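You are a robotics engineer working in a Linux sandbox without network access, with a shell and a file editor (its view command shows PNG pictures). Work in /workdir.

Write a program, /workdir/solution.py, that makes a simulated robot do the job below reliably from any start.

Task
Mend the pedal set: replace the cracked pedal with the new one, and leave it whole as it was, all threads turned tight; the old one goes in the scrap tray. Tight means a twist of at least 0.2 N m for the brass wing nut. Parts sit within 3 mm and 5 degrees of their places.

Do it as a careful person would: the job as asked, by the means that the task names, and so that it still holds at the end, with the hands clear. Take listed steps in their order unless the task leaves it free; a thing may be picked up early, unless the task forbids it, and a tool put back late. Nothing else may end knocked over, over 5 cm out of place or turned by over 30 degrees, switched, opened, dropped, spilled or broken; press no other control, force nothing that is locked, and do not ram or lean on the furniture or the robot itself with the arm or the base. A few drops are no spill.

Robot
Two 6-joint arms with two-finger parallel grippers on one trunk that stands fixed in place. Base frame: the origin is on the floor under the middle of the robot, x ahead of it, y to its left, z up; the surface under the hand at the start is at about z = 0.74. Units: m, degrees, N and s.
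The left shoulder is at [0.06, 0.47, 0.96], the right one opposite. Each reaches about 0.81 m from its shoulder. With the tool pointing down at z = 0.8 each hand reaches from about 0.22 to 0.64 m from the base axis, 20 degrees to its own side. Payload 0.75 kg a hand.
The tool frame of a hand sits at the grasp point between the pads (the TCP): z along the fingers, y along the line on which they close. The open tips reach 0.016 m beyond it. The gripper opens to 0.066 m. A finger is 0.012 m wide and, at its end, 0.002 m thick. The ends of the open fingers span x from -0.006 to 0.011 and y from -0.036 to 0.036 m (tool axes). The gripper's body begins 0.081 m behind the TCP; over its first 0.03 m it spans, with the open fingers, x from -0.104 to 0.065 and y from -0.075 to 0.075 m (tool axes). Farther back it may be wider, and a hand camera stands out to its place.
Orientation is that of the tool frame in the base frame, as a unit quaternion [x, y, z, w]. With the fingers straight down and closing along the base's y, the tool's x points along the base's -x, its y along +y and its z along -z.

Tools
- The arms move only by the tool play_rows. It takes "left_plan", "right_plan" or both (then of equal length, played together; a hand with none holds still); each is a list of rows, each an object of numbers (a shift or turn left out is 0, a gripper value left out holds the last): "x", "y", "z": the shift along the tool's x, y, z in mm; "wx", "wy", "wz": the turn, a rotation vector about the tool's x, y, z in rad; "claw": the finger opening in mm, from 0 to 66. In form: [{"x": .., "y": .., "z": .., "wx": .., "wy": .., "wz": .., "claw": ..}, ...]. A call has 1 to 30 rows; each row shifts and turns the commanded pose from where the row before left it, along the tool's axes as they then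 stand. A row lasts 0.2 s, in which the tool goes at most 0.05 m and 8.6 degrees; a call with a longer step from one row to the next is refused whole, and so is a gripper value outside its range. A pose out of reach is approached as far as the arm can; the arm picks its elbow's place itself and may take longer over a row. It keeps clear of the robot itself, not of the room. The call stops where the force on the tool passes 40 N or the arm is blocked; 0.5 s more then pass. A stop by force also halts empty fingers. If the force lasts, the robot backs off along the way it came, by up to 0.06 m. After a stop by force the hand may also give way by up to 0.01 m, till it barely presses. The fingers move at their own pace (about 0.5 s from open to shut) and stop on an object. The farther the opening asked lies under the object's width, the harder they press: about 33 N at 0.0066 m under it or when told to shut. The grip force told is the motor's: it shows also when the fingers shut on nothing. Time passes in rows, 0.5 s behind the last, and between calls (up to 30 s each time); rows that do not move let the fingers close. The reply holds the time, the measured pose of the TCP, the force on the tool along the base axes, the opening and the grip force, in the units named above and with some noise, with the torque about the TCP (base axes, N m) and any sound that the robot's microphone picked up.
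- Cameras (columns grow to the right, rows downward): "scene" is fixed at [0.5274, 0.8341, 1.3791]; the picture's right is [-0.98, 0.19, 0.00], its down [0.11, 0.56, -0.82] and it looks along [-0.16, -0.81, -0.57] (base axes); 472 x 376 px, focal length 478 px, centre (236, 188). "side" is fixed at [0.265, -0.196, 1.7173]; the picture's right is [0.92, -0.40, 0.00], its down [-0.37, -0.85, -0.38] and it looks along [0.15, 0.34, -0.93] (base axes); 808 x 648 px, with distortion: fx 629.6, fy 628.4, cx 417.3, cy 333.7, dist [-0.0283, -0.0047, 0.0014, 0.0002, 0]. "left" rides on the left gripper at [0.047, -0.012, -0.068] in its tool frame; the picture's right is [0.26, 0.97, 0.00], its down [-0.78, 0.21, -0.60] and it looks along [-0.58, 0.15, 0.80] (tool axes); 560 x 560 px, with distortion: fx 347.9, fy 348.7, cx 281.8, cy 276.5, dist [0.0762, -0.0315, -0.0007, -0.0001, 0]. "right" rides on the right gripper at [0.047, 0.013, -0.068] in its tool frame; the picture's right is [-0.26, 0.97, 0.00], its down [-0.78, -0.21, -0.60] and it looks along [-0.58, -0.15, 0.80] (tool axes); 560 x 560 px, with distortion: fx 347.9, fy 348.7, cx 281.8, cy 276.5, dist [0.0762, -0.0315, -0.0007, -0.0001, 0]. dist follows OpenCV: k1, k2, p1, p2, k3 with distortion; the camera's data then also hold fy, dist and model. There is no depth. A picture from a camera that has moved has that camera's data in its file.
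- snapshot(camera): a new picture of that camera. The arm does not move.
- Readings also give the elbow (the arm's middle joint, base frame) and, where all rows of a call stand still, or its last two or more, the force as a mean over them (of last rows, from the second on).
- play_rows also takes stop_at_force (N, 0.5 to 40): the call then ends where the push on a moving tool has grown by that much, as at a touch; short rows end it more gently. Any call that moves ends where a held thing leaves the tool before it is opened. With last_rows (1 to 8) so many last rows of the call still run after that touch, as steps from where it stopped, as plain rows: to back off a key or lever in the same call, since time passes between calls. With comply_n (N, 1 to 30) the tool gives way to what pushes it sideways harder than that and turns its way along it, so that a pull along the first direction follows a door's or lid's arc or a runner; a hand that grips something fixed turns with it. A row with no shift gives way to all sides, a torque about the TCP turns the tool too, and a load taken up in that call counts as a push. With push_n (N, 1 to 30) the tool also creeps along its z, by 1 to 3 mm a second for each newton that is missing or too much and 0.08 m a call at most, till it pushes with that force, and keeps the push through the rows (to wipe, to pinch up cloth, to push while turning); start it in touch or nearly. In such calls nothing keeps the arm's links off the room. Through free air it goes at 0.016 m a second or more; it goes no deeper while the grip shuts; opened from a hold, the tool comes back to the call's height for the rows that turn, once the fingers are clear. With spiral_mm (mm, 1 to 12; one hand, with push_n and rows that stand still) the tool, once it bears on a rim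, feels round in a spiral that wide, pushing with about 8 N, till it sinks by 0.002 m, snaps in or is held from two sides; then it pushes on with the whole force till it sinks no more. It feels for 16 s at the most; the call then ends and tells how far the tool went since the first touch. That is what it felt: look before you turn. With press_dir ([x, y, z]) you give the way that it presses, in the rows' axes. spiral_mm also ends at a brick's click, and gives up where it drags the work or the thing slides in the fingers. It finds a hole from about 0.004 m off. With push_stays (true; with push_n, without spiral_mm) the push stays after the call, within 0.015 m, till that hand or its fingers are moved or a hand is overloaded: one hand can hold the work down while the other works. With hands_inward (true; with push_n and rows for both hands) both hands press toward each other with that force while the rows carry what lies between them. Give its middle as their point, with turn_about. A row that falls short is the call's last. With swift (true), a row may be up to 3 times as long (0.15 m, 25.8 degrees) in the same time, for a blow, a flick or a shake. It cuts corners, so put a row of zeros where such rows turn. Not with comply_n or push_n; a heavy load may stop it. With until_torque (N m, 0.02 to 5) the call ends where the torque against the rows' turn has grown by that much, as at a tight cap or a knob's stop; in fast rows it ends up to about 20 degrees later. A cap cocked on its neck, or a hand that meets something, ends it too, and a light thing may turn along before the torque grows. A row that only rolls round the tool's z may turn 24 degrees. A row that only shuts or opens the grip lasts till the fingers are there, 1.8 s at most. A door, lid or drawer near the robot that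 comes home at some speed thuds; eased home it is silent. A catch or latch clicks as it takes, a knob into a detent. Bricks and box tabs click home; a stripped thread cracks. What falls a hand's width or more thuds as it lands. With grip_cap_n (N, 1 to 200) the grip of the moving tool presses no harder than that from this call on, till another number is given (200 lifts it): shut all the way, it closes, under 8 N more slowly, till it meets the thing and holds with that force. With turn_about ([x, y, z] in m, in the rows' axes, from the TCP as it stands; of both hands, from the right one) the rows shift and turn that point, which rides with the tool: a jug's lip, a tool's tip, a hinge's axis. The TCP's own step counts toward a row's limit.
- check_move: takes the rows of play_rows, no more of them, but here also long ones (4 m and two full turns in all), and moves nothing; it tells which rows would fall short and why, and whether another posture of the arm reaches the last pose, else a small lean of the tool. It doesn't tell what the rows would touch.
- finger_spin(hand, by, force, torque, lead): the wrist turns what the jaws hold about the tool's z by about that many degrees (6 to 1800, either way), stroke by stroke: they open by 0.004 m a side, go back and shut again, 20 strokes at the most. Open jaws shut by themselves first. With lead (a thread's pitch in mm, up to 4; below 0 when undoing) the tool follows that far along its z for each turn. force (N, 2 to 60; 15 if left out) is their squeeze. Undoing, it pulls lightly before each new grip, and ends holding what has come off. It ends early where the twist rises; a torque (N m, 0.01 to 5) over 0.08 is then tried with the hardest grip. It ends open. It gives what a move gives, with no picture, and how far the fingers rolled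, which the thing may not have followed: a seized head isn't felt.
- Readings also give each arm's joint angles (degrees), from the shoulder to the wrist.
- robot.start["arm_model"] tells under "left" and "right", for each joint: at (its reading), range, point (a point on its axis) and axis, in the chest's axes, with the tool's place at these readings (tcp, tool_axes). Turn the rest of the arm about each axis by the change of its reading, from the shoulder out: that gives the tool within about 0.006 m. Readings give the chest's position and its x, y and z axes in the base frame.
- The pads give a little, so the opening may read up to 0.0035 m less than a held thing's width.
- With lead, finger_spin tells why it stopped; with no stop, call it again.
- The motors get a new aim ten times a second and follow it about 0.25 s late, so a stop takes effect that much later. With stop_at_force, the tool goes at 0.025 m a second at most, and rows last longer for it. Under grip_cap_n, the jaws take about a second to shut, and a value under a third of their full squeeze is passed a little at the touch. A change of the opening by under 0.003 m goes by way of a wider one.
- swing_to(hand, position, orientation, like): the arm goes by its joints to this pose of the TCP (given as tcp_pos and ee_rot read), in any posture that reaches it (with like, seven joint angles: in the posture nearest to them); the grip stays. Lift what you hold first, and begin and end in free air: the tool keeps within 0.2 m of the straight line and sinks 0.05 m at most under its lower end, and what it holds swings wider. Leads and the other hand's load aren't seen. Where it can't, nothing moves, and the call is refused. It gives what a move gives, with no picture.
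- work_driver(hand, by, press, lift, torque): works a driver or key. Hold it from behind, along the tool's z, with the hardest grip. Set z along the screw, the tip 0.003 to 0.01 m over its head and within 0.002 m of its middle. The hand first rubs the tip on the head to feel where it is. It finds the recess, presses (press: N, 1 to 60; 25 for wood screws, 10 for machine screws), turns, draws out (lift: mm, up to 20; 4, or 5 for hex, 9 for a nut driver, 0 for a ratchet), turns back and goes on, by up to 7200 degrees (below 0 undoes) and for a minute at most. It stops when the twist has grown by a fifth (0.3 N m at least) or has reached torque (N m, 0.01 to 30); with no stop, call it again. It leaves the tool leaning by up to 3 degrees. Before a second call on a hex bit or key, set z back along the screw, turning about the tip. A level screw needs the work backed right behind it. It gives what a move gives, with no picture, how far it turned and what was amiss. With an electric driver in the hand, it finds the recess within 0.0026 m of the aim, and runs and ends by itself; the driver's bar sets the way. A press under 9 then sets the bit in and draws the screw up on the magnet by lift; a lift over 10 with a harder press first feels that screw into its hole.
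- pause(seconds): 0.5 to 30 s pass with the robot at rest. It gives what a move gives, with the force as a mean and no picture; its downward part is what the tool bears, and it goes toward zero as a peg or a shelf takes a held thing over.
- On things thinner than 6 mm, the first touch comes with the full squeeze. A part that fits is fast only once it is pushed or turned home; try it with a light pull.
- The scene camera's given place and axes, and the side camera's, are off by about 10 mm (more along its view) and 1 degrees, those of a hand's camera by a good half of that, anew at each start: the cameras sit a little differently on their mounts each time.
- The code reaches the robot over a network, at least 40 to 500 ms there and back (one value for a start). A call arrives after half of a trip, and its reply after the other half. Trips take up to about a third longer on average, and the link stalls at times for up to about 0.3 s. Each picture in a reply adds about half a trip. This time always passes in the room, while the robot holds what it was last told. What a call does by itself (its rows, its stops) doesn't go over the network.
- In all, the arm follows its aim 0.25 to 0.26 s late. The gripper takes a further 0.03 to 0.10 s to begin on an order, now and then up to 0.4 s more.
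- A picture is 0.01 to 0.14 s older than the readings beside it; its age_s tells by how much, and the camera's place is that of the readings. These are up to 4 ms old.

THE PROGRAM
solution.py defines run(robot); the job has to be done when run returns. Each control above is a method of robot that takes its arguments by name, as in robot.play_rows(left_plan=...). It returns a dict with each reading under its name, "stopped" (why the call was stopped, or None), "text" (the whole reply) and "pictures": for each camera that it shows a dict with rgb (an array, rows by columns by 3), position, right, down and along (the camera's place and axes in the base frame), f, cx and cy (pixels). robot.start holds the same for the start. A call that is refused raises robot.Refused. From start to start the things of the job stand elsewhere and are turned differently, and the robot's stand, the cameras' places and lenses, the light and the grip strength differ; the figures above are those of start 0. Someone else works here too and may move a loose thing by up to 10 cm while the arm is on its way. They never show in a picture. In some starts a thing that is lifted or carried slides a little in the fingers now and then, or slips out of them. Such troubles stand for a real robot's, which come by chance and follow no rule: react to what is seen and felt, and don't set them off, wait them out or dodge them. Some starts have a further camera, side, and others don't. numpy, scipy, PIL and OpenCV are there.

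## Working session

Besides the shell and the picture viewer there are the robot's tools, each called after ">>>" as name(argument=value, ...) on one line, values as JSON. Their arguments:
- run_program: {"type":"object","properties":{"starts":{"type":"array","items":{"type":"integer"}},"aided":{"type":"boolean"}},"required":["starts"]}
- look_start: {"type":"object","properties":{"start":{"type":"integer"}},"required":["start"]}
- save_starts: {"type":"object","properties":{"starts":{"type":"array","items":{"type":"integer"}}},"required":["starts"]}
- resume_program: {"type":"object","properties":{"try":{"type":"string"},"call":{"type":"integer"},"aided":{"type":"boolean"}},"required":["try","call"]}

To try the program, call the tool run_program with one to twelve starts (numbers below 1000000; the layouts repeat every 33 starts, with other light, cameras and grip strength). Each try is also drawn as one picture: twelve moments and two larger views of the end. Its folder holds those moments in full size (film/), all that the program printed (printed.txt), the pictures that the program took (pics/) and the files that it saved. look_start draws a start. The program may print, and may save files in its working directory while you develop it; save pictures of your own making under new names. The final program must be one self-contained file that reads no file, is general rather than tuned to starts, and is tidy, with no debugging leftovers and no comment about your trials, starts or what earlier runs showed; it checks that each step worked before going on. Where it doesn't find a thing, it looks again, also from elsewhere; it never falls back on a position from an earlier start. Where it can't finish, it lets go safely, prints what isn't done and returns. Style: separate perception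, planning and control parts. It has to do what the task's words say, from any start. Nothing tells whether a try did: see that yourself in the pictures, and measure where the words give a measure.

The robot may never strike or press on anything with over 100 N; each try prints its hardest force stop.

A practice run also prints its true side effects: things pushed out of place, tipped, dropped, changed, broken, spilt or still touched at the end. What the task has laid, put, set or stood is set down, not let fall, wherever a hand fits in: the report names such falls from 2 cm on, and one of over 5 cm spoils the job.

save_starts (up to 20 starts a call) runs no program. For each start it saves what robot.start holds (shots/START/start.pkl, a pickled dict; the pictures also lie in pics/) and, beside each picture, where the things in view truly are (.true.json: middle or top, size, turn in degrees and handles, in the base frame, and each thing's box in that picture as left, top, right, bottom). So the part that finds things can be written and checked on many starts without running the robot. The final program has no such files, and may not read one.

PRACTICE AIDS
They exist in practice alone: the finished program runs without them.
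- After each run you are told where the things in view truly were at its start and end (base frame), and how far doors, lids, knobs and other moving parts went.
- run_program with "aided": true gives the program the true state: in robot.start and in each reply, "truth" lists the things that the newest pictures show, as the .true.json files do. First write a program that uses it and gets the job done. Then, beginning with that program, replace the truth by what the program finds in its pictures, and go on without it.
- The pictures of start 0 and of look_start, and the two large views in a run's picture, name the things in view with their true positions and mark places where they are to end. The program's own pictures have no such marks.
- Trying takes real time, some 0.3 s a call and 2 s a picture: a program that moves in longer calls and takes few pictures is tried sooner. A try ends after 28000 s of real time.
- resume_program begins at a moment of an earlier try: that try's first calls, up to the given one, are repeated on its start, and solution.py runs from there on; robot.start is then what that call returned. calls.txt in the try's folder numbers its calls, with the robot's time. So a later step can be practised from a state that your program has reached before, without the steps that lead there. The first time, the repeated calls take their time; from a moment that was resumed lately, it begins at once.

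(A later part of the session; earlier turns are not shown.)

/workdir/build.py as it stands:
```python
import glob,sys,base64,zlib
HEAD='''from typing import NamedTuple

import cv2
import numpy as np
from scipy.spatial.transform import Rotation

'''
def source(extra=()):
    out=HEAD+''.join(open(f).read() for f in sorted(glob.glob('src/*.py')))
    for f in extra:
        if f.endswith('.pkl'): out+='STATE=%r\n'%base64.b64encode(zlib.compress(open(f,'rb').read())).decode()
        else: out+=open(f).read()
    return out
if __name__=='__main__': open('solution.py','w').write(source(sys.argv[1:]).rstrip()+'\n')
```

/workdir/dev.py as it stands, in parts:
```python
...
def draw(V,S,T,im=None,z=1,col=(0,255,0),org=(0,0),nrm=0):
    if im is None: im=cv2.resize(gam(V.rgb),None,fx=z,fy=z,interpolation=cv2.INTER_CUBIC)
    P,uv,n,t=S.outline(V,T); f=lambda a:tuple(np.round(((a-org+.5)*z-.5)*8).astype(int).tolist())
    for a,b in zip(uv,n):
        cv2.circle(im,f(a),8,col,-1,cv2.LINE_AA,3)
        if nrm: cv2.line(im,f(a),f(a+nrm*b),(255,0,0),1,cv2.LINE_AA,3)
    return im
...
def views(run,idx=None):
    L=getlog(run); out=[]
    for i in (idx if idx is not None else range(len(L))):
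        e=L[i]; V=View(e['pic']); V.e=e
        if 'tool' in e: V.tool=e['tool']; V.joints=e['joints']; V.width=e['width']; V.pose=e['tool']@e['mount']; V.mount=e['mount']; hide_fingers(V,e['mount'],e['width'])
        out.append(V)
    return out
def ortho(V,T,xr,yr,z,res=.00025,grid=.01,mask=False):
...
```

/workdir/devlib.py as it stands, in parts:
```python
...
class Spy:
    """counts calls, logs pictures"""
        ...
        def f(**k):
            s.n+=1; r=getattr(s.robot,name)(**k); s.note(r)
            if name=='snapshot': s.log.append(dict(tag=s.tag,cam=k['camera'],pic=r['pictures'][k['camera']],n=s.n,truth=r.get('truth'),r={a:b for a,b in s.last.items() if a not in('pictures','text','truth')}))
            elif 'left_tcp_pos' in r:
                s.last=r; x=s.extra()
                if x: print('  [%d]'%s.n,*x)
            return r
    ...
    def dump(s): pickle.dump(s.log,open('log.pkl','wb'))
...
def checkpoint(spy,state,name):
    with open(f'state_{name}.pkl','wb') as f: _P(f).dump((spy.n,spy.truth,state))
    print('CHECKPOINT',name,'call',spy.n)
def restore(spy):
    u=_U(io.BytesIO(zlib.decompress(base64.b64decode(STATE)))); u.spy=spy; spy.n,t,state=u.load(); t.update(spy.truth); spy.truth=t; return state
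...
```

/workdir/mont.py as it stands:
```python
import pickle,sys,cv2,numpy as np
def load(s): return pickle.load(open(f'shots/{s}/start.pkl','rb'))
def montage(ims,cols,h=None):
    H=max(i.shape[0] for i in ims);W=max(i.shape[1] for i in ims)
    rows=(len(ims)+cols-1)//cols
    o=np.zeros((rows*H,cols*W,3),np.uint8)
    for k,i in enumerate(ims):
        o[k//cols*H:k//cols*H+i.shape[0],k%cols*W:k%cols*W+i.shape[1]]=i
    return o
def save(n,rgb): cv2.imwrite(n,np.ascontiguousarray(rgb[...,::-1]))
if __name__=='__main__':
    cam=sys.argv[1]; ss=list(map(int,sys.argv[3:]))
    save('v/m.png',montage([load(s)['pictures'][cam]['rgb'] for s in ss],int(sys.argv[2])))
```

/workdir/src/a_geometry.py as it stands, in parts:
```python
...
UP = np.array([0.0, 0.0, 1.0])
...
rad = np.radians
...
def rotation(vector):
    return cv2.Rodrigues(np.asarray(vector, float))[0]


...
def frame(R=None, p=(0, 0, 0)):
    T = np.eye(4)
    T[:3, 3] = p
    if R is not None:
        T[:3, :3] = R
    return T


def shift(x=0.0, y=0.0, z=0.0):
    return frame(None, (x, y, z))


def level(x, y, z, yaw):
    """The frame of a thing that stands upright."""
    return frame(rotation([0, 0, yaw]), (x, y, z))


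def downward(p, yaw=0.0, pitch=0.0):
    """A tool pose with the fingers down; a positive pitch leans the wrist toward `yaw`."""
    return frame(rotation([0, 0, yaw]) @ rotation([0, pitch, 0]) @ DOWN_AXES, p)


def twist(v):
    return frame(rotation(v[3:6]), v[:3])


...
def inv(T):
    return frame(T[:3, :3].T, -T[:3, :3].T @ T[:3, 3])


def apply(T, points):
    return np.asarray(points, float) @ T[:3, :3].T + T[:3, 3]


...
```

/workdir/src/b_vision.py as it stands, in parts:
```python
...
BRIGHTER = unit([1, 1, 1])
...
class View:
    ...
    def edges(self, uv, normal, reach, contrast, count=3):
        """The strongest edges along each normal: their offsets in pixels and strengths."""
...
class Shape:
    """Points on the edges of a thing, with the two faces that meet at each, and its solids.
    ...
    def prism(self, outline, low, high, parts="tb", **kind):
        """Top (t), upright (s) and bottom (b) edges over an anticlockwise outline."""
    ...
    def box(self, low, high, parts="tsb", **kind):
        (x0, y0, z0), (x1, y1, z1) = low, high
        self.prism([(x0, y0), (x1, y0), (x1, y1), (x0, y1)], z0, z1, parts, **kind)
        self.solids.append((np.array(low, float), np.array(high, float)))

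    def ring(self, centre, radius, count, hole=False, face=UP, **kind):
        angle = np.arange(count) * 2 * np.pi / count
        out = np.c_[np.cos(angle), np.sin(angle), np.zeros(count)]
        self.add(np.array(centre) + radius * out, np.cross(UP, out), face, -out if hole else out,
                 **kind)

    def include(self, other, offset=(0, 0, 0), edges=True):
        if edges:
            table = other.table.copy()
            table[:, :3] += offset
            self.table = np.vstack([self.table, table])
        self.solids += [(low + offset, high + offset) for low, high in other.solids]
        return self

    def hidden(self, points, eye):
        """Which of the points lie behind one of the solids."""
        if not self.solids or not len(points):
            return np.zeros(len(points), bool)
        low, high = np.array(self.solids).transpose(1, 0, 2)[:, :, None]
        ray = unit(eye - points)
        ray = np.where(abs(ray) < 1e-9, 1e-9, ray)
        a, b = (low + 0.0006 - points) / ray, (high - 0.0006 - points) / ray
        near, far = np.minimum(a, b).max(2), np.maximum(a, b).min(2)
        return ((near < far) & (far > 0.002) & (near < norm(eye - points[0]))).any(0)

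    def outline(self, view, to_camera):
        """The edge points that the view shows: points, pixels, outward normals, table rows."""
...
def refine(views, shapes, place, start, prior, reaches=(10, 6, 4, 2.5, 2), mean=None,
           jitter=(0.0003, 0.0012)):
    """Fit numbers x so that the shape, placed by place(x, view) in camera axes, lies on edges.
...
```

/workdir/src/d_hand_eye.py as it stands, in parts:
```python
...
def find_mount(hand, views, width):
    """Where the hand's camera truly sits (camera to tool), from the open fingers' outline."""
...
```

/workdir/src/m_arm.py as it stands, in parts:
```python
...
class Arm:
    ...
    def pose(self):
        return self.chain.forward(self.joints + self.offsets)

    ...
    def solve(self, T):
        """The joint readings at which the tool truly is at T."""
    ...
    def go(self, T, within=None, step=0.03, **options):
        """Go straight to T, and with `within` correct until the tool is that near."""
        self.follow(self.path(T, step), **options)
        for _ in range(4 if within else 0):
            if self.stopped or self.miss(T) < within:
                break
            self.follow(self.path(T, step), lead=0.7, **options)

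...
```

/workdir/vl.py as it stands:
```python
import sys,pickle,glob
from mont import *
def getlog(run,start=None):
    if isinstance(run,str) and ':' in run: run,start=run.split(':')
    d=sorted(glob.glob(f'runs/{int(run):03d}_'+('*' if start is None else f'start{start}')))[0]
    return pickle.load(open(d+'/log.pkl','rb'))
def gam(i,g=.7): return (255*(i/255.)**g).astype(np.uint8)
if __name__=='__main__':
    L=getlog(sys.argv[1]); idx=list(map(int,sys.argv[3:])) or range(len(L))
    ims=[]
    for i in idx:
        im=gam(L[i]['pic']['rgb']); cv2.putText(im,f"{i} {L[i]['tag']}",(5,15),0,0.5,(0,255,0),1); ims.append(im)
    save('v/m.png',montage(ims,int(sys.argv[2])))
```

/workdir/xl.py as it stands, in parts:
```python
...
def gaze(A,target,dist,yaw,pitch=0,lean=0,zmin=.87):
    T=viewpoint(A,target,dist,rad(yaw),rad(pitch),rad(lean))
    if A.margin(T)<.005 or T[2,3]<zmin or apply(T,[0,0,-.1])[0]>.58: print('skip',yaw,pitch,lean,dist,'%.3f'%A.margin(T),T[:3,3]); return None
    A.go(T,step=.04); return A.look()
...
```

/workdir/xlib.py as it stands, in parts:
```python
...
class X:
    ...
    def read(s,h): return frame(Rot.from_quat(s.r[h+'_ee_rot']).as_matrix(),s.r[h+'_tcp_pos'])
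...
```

View /workdir/v/m1.png

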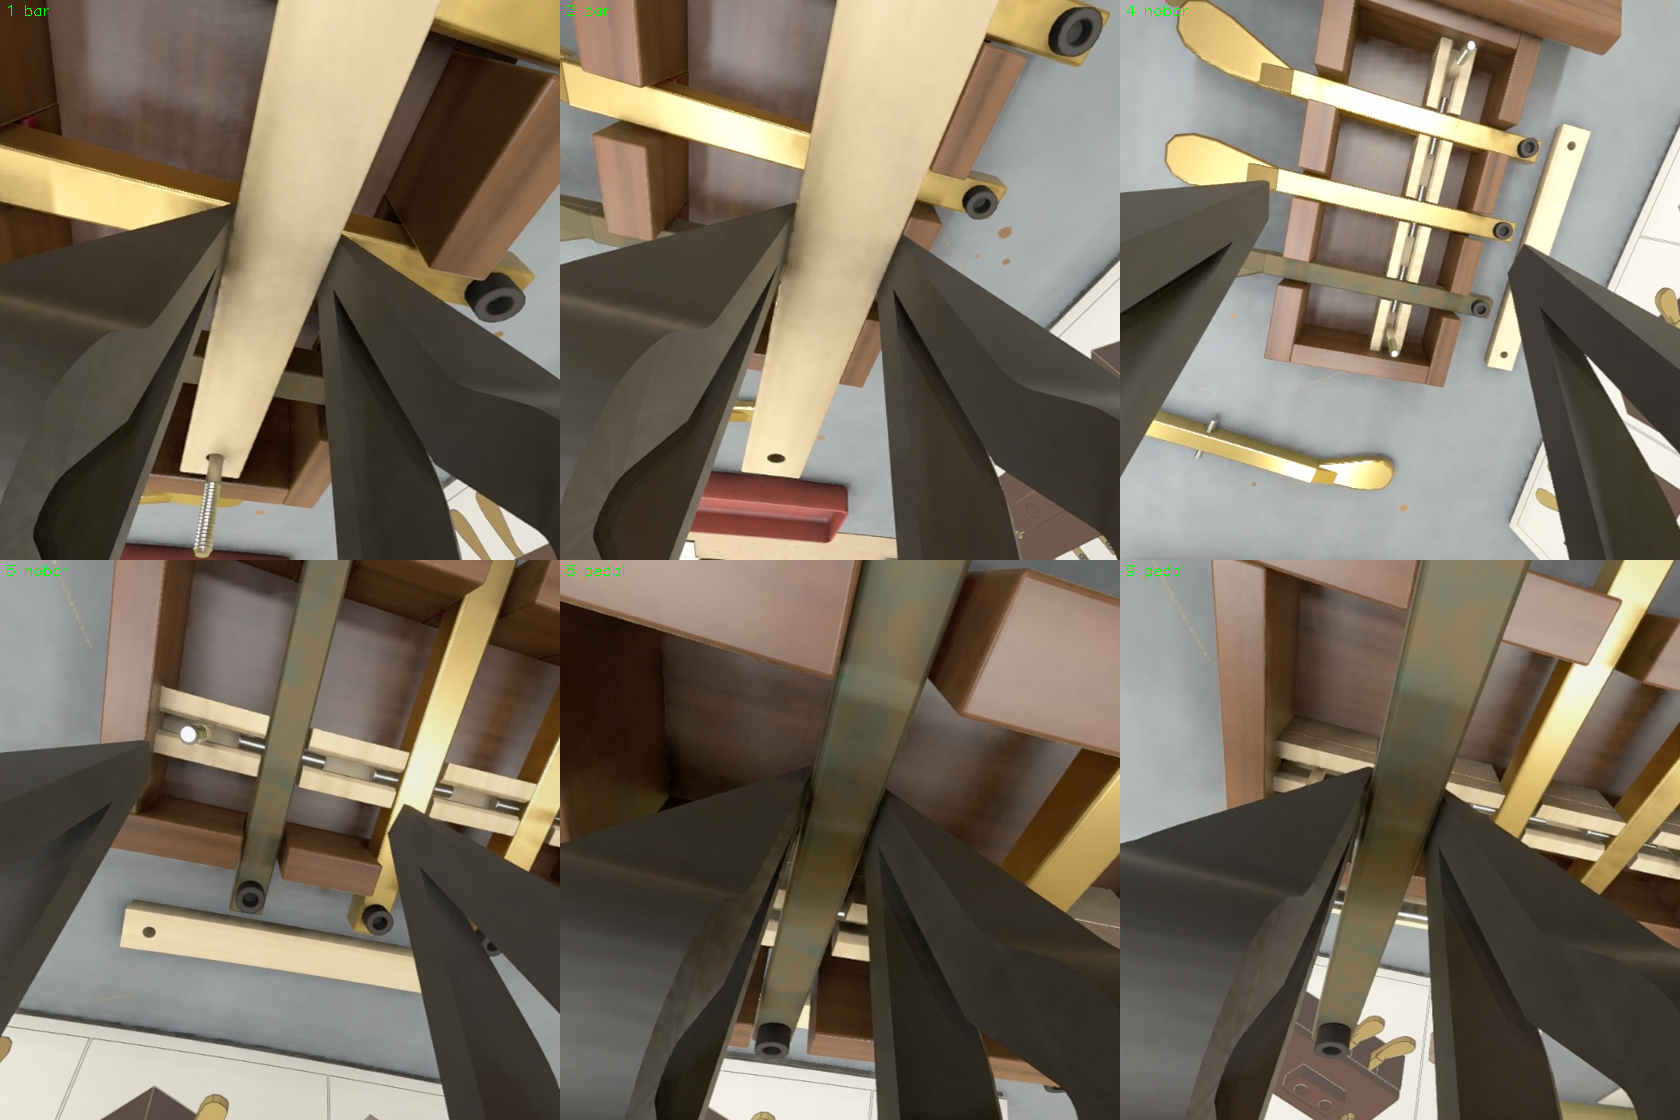

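View /workdir/v/m.png

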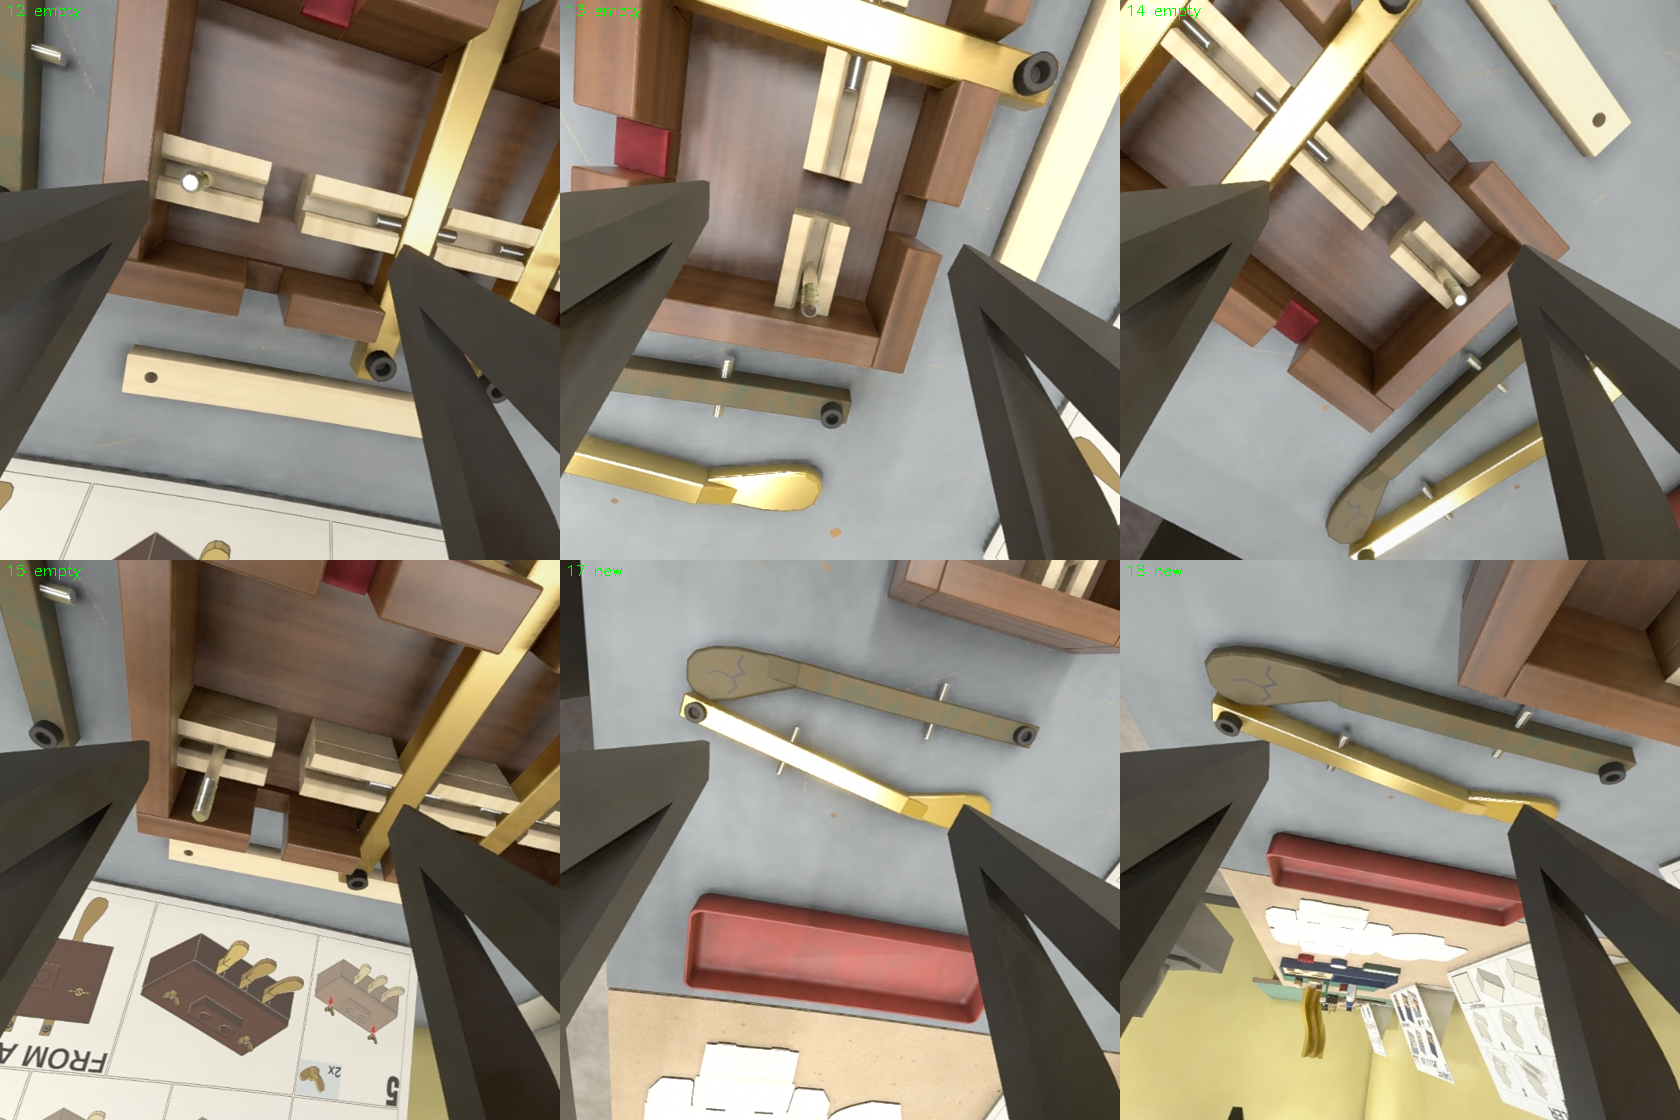

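```bash
cd /workdir && cat > t5.py <<'E'
from dev import *
V=views(13)
H=level(.4465,.2195,.74,rad(-90)); P=level(.383+.03,.033+.0065,.74,rad(-90))
a=montage([ortho(V[i],H,(.02,.13),(-.01,.08),z,res=.00015) for i,z in ((12,.044),(13,.044))],2)
b=montage([ortho(V[i],P@level(0,0,0,rad(90)),(-.16,.10),(-.04,.025),z,res=.000177) for i,z in ((17,.014),(18,.014),(17,.007),(18,.007))],1)
save('v/m.png',np.vstack([a[:,:1466],b[:,:1466]]))
E
python3 t5.py
```

```text
(no output)
```

View /workdir/v/m.png

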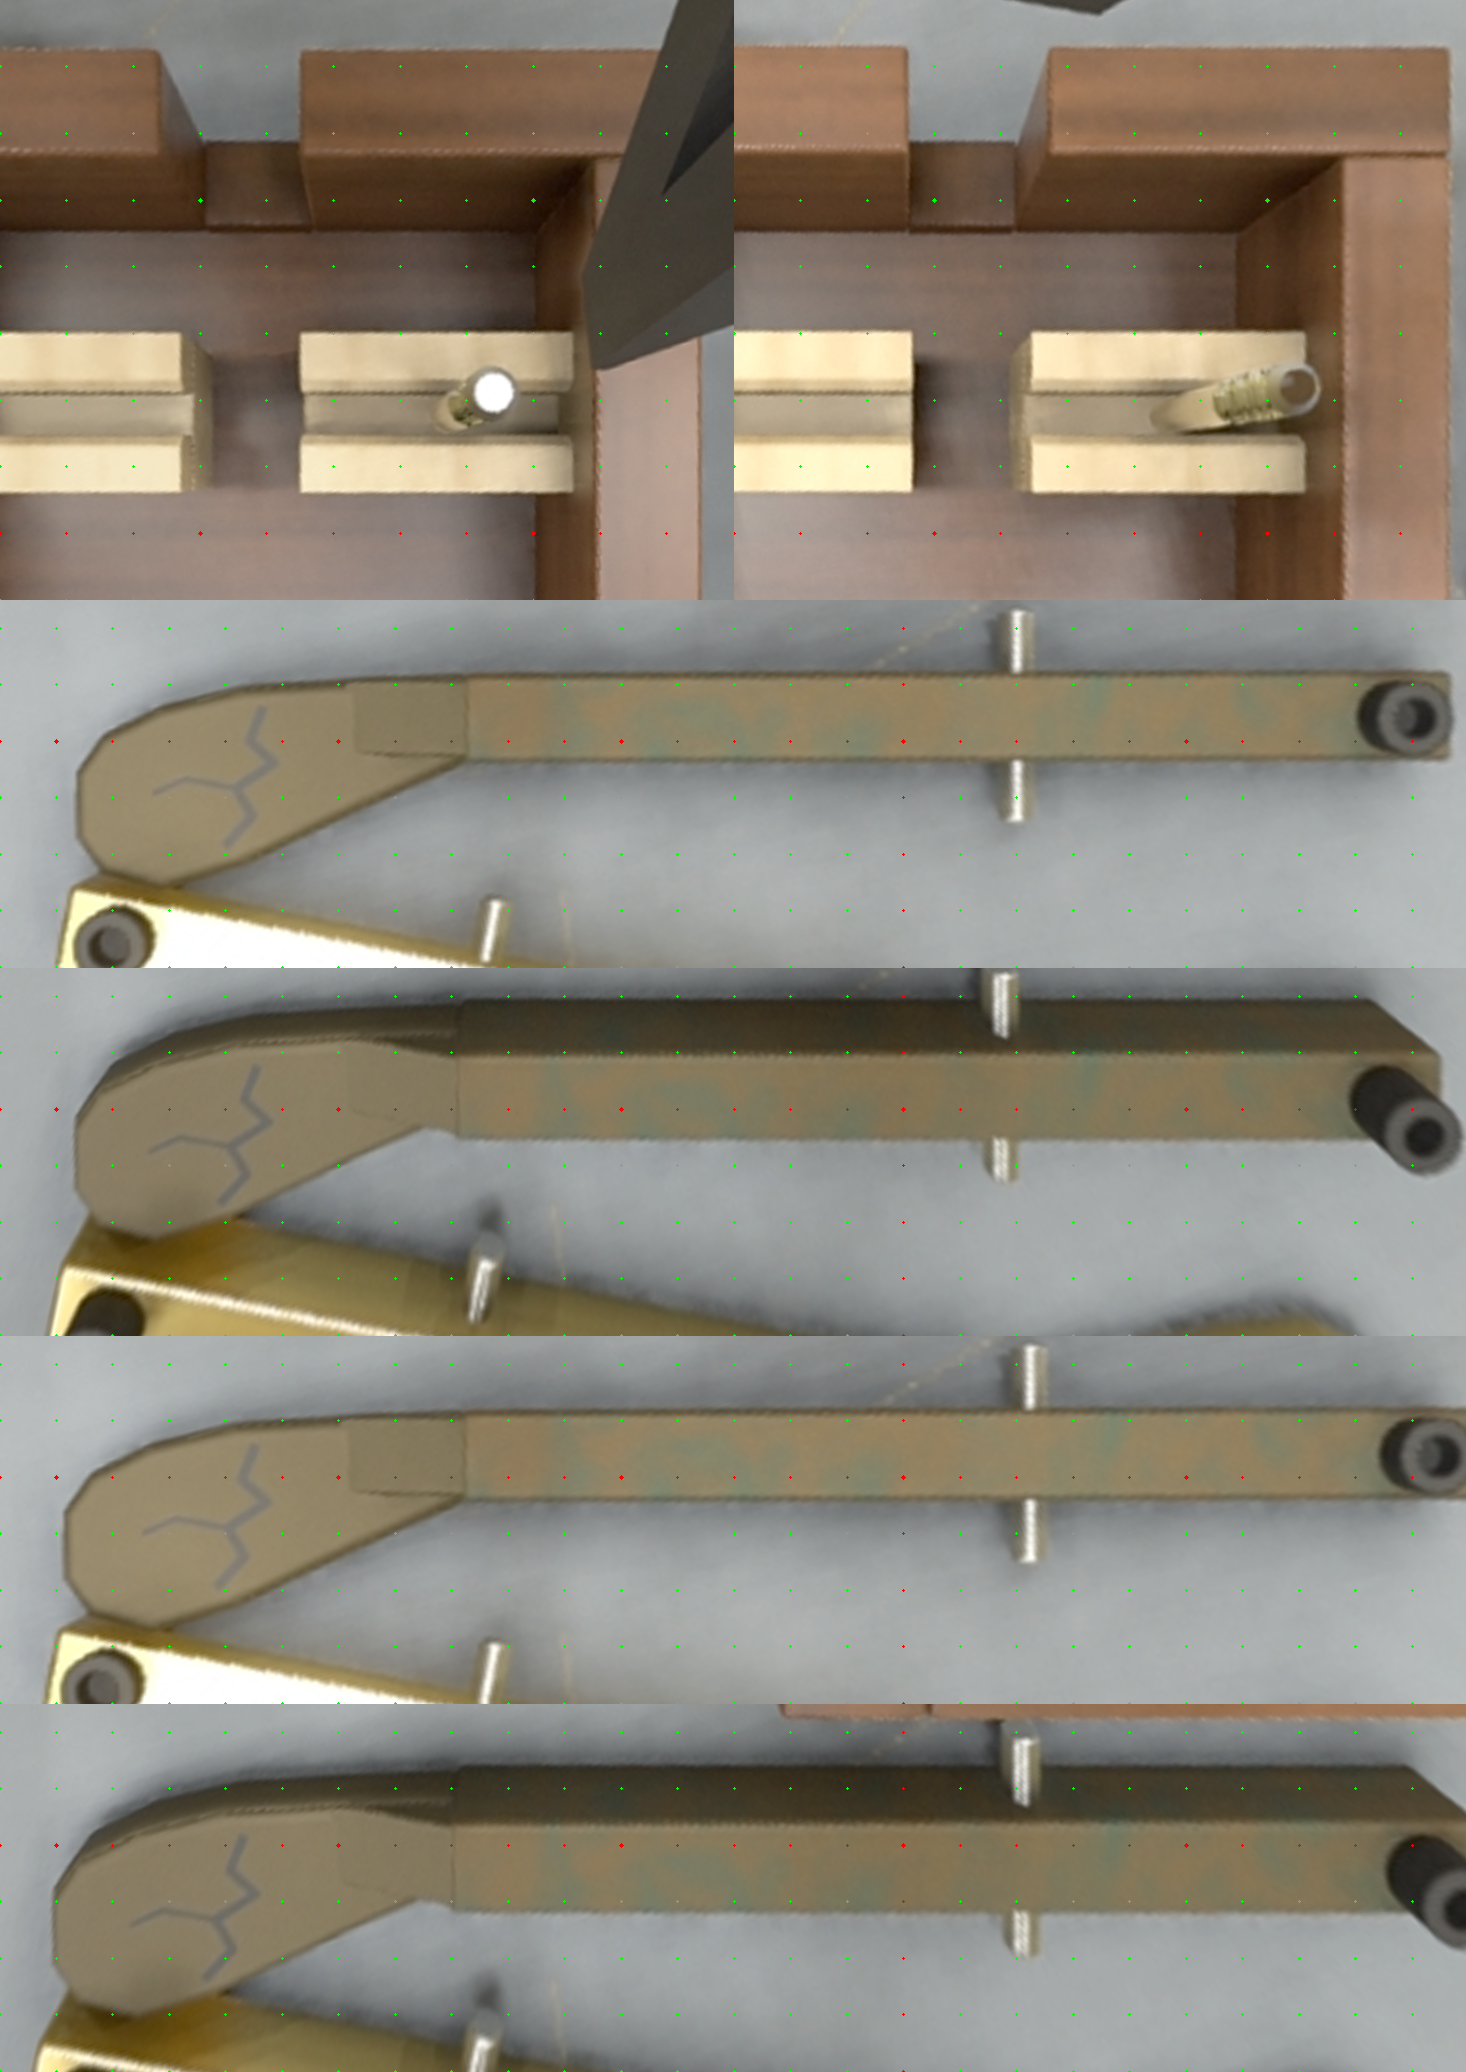

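```bash
cd /workdir
cat > e.py <<'E'
def run(robot):
    R=Spy(robot); A,B,H=restore(R); R.n=471
    try:
        R.tag='nut'; A.go(downward([.3,.25,.95],rad(0)))
        for d,y,p in ((.14,0,0),(.14,67,0),(.15,157,-15),(.15,-23,0),(.15,-100,10)):
            gaze(A,[.284,.327,.75],d,y,p,0,zmin=.785); A.go(shift(z=.1)@A.pose)
        R.tag='stud'
        for d,y,p in ((.13,0,-10),(.13,-90,-10)):
            gaze(A,apply(H,[.092,.018,.08]),d,y,p,0,zmin=.84)
        A.go(downward([.3,.4,1.0]))
        R.tag='tray'; c=[.427,-.202,.75]
        V=[gaze(B,c,*a) for a in ((.33,0,0,0),(.3,70,15,15),(.3,100,25,0),(.3,-70,15,-15),(.3,-100,25,0),(.3,0,20,0),(.25,0,-15,0),(.25,90,-10,0))]; V=[v for v in V if v]
        B.mount,f=find_mount('right',V,B.width); print(f.share)
        checkpoint(R,(A,B,H),'x')
    finally: R.dump()
E
python3 build.py xl.py devlib.py runs/013_start28/state_pedal_up.pkl e.py
```

```text
(no output)
```

>>> resume_program(try="013_start28", call=471, aided=true)

```text
start 28: the program ran to its end; ended at 670 s after 37 calls; force stops 0; side effects: none; picture: runs/014_start28/film.png
truly, at the start (base frame, m): pedal housing middle [0.453, 0.217, 0.783], turned -91.0 degrees; left pedal middle [0.424, 0.284, 0.779], turned -91.0 degrees; middle pedal middle [0.423, 0.217, 0.779], turned -91.0 degrees; new pedal middle [0.381, -0.015, 0.75], turned 78.0 degrees; housing cover middle [0.453, 0.217, 0.815], turned -91.0 degrees; brass wing nut middle [0.472, 0.309, 0.822], turned -91.0 degrees; brass wing nut middle [0.47, 0.125, 0.822], turned -91.0 degrees; cracked pedal middle [0.422, 0.151, 0.779], turned -91.0 degrees; brass scrap top [0.427, -0.202, 0.744], turned -90.0 degrees; felt hammer head middle [0.339, 0.565,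 0.779], turned -90.0 degrees; scrap tray middle [0.427, -0.202, 0.754], turned -90.0 degrees; hammer rest rail middle [0.432, 0.492, 0.748], turned -1.0 degrees; felt hammer head middle [0.339, 0.597, 0.779], turned -90.0 degrees; felt hammer head middle [0.339, 0.629, 0.779], turned -90.0 degrees; felt hammer head middle [0.339, 0.661, 0.779], turned -90.0 degrees; head rack middle [0.335, 0.645, 0.761], turned -90.0 degrees
truly, at the end (base frame, m): pedal housing middle [0.445, 0.219, 0.783], turned -90.0 degrees; left pedal middle [0.416, 0.285, 0.779], turned -90.0 degrees; middle pedal middle [0.415, 0.218, 0.779], turned -89.0 degrees; new pedal middle [0.381, -0.016, 0.75], turned 78.0 degrees; keeper bar middle [0.576, 0.204, 0.746], turned -91.0 degrees; housing cover middle [0.429, 0.405, 0.787], turned 0.0 degrees; brass wing nut middle [0.284, 0.327, 0.749], turned -113.0 degrees; brass wing nut middle [0.287, 0.387, 0.749], turned -113.0 degrees; cracked pedal middle [0.383, 0.033, 0.75], turned -90.0 degrees; brass scrap top [0.427, -0.202, 0.744], turned -90.0 degrees; scrap tray middle [0.427, -0.202, 0.754], turned -90.0 degrees; white mailer left inner wall middle [0.355, -0.393, 0.741], turned to 0.0 degrees (shut 90.0, open 0.0); white mailer left wall top middle [0.355, -0.425, 0.741], turned to 0.0 degrees (shut 90.0, open 0.0); white mailer left outer wall middle [0.355, -0.457, 0.741], turned to -0.0 degrees (shut 90.0, open 0.0); white mailer left back ear middle [0.442, -0.464, 0.741], turned to 0.0 degrees (shut 90.0, open 0.0); white mailer left lid wing middle [0.531, -0.477, 0.741], turned to 0.0 degrees (shut 90.0, open 0.0)
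truly, parts that move: white mailer left inner wall turns from 90 (shut) to 0 (open) degrees: 0 at the start, 0 to 0 on the way, 0 at the end; white mailer left wall top turns from 90 (shut) to 0 (open) degrees: 0 at the start, 0 to 0 on the way, 0 at the end; white mailer left front ear turns from 90 (shut) to 0 (open) degrees: -0 at the start, -0 to -0 on the way, -0 at the end; white mailer left outer wall turns from 90 (shut) to 0 (open) degrees: -0 at the start, -0 to -0 on the way, -0 at the end; white mailer left back ear turns from 90 (shut) to 0 (open) degrees: 0 at the start, 0 to 0 on the way, 0 at the end; white mailer left lid wing turns from 90 (shut) to 0 (open) degrees: 0 at the start, 0 to 0 on the way, 0 at the end
  [472] left hand out of reach, approached as far as the arm can: row 2 (row 2: the arm is stretched; short by 0.019 m and 0.0 degrees)
skip 157 -15 0 0.15 0.002 [0.32 0.32 0.81]
0.9490740740740741
CHECKPOINT x call 508
```

```bash
cd /workdir && cat > t5.py <<'E'
from dev import *
V=views(14); ims=[]
for v in V:
    print(v.e['tag'],end=' ')
    if v.e['tag'] in('nut','stud'): ims.append(cv2.resize(gam(v.rgb)[135:295,200:360],None,fx=2.5,fy=2.5,interpolation=cv2.INTER_CUBIC))
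ims+= [cv2.resize(gam(v.rgb),(400,400),interpolation=cv2.INTER_AREA) for v in V if v.e['tag']=='tray'][:5]
save('v/m.png',montage(ims,4))
E
python3 t5.py
```

```text
nut nut nut nut stud stud tray tray tray tray tray tray tray tray 
```

View /workdir/v/m.png

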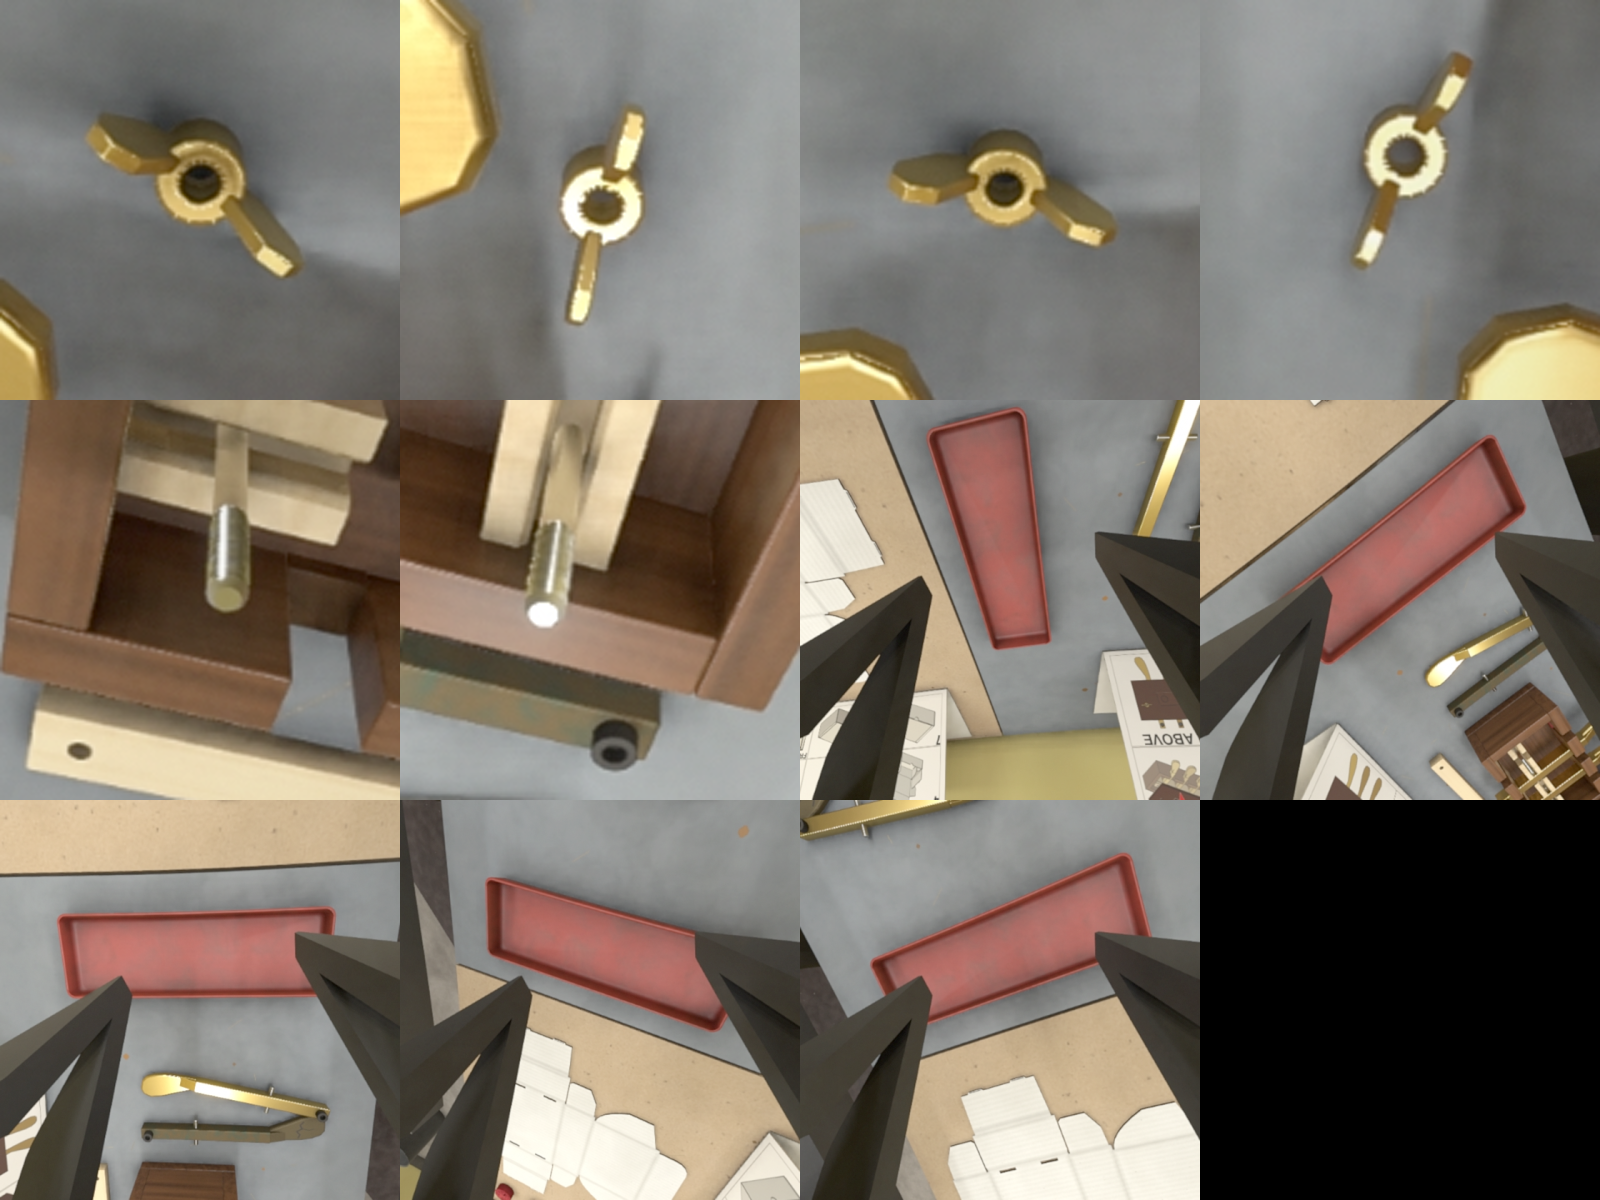

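```bash
cd /workdir && python3 - <<'E'
p='src/b_vision.py'; s=open(p).read()
old=s[s.index("    def include(self, other"):s.index("    def hidden(self")]
new='''    def include(self, other, T=np.eye(4), edges=True):
        """Take in another shape, shifted or turned by right angles; its solids at least."""
        if edges:
            table = other.table.copy()
            table[:, :12] = (table[:, :12].reshape(-1, 4, 3) @ T[:3, :3].T).reshape(-1, 12)
            table[:, :3] += T[:3, 3]
            self.table = np.vstack([self.table, table])
        self.solids += [np.sort(apply(T, solid), 0) for solid in other.solids]
        return self

'''
s=s.replace(old,new)
s=s.replace("self.solids.append((np.array(low, float), np.array(high, float)))","self.solids.append(np.array([low, high], float))")
open(p,'w').write(s)
E
cat >> dev.py <<'E'
def fit_shape(make,p0,obs,prior=.002,reaches=(8,5,3,2,2),pp=(.006,.006,1e-5,1e-5,1e-5,.03),jit=(.0004,.0015),fixed=()):
    """obs: list of (views, T). returns params, poses"""
    names=list(p0); p=np.array([p0[n] for n in names],float); Ts=[T for _,T in obs]; n=len(p); VV=[(g,v) for g,(vs,_) in enumerate(obs) for v in vs]
    x=np.r_[p,np.zeros(6*len(obs)+6*len(VV))]; x0=x.copy(); W=1/np.r_[[1e-6 if k in fixed else prior for k in names],np.tile(pp,len(obs)),np.tile(np.repeat(jit,3),len(VV))]**2
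    for reach in reaches:
      for sc in (reach/2,reach/4):
        S=make(**dict(zip(names,x[:n]))); D=[]
        for e in np.eye(n):
            t=make(**dict(zip(names,x[:n]+1e-8*e))).table; D.append((t[:,:3]-S.table[:,:3])/1e-8 if len(t)==len(S.table) else 0*S.table[:,:3])
        S.table=np.c_[S.table,np.hstack(D)]; Hm=np.diag(W); g=W*(x0-x); sh=[]; TT=[]
        for k,(gi,v) in enumerate(VV):
            a=n+6*gi; b=n+6*len(obs)+6*k; T=twist(x[b:b+6])@inv(v.pose)@Ts[gi]@twist(x[a:a+6]); TT.append(T)
            P,uv,nr,rows=S.outline(v,T); off,st=v.edges(uv,nr,reach,rows[:,12:15]); st=np.clip(st,0,.25)*(st>.045)/.25
            s=st/(1+(off/sc)**2); pk=np.arange(len(P)),s.argmax(1); gap=off[pk]; w=s[pk]/max(sc,.6)**2; sh.append(((abs(gap)<1.2)&(st[pk]>0)).mean())
            C=apply(T,P); sl=nr*v.focal/C[:,2:]; sl=np.c_[sl,-(sl*C[:,:2]).sum(1)/C[:,2]]; so=sl@T[:3,:3]
            J=np.c_[(rows[:,18:].reshape(len(P),n,3)*so[:,None]).sum(2),so,np.cross(P,so),sl,np.cross(C,sl)]; c=np.r_[np.arange(n),a+np.arange(6),b+np.arange(6)]
            Hm[np.ix_(c,c)]+=J.T@(J*w[:,None]); g[c]+=J.T@(w*gap)
        x=x+np.linalg.solve(Hm,g)
    sd=np.sqrt(np.diag(np.linalg.inv(Hm)))
    print(' '.join('%s=%.2f(%.2f)'%(k,a*1e3,b*1e3) for k,a,b in zip(names,x,sd))); print('shares',np.array(sh))
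    return dict(zip(names,x[:n])),[Ts[g]@twist(x[n+6*g:n+6*g+6]) for g in range(len(obs))],[(v,T) for (_,v),T in zip(VV,TT)]
def sheet(S,VT,cols=3,size=520,name='v/m.png'):
    ims=[]
    for v,T in VT:
        uv=S.outline(v,T)[1]; c=(uv.min(0)+uv.max(0))/2; r=max((uv.max(0)-uv.min(0)).max()/2+10,30); z=size/(2*r); o=c-r
        im=cv2.warpAffine(gam(v.rgb),np.array([[z,0,(.5-o[0])*z-.5],[0,z,(.5-o[1])*z-.5]]),(size,size),flags=cv2.INTER_CUBIC); ims.append(draw(v,S,T,im,z,org=o))
    save(name,montage(ims,cols))
E
cat > t6.py <<'E'
from dev import *
def circle(r,n,c=(0,0)): a=np.arange(n)*2*np.pi/n; return np.c_[np.cos(a),np.sin(a)]*r+c
def nut(r,h,rb,t,x1,z1,x2,z2,x3,z3,x4,z4,x5,z5):
    S=Shape(); S.ring([0,0,h],r,20,bevel=.0005,crease=True); S.ring([0,0,0],r,20,face=-UP,bevel=.0005); S.prism(circle(r,20),0,h,'s',step=.002)
    S.ring([0,0,h],rb,12,hole=True,crease=True,contrast=-BRIGHTER); S.box([-.005,-.005,0],[.005,.005,h],'')
    w=Shape(); o=[(.006,.003),(x1,z1),(x2,z2),(x3,z3),(x4,z4),(x5,z5),(.0055,h)]; w.prism(o,-t,t,'tsb',step=.002); w.table=w.table[w.table[:,0]>.0072]
    w.box([.006,.008,-t],[.017,.016,t],'')
    for a in (0,np.pi): S.include(w,level(0,0,0,a)@frame(rotation([np.pi/2,0,0])))
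    return S
V=views(14,range(4)); V2=views(11,[7]); 
p=dict(r=.007,h=.009,rb=.003,t=.0014,x1=.014,z1=.006,x2=.019,z2=.012,x3=.019,z3=.016,x4=.016,z4=.019,x5=.011,z5=.0175)
T=level(.284,.3275,.74,rad(-113))
f=refine(V,nut(**p),lambda x,v:inv(v.pose)@T@level(x[0],x[1],0,x[2]),np.zeros(3),[.005,.005,.05],reaches=(14,10,6,4,2)); T=T@level(*f.x[:2],0,f.x[2]); print(T[:3,3],f.share)
p,Ts,VT=fit_shape(nut,p,[(V+V2,T)],reaches=(5,4,3,2,2))
sheet(nut(**p),VT[:4],4,400)
ims=[cv2.imread('v/m.png')[...,::-1]]
ims.append(montage([ortho(VT[i][0],VT[i][0].pose@VT[i][1]@frame(rotation([np.pi/2,0,0])),(-.024,.024),(-.002,.022),s*.0014,res=.00006,grid=.005) for i,s in((0,1),(0,-1),(2,1),(2,-1))],2)[:,:1600])
save('v/m.png',np.vstack(ims))
E
python3 t6.py
```

```text
[0.284 0.329 0.74 ] 0.7668711656441718
r=6.60(0.03) h=9.00(2.00) rb=3.41(0.04) t=1.43(0.05) x1=11.78(0.52) z1=4.35(0.53) x2=18.44(0.13) z2=12.21(0.40) x3=18.67(0.12) z3=16.70(0.31) x4=15.15(0.51) z4=18.98(0.31) x5=10.00(0.27) z5=17.46(0.40)
shares [0.974 0.904 0.939 0.976 0.963]
```

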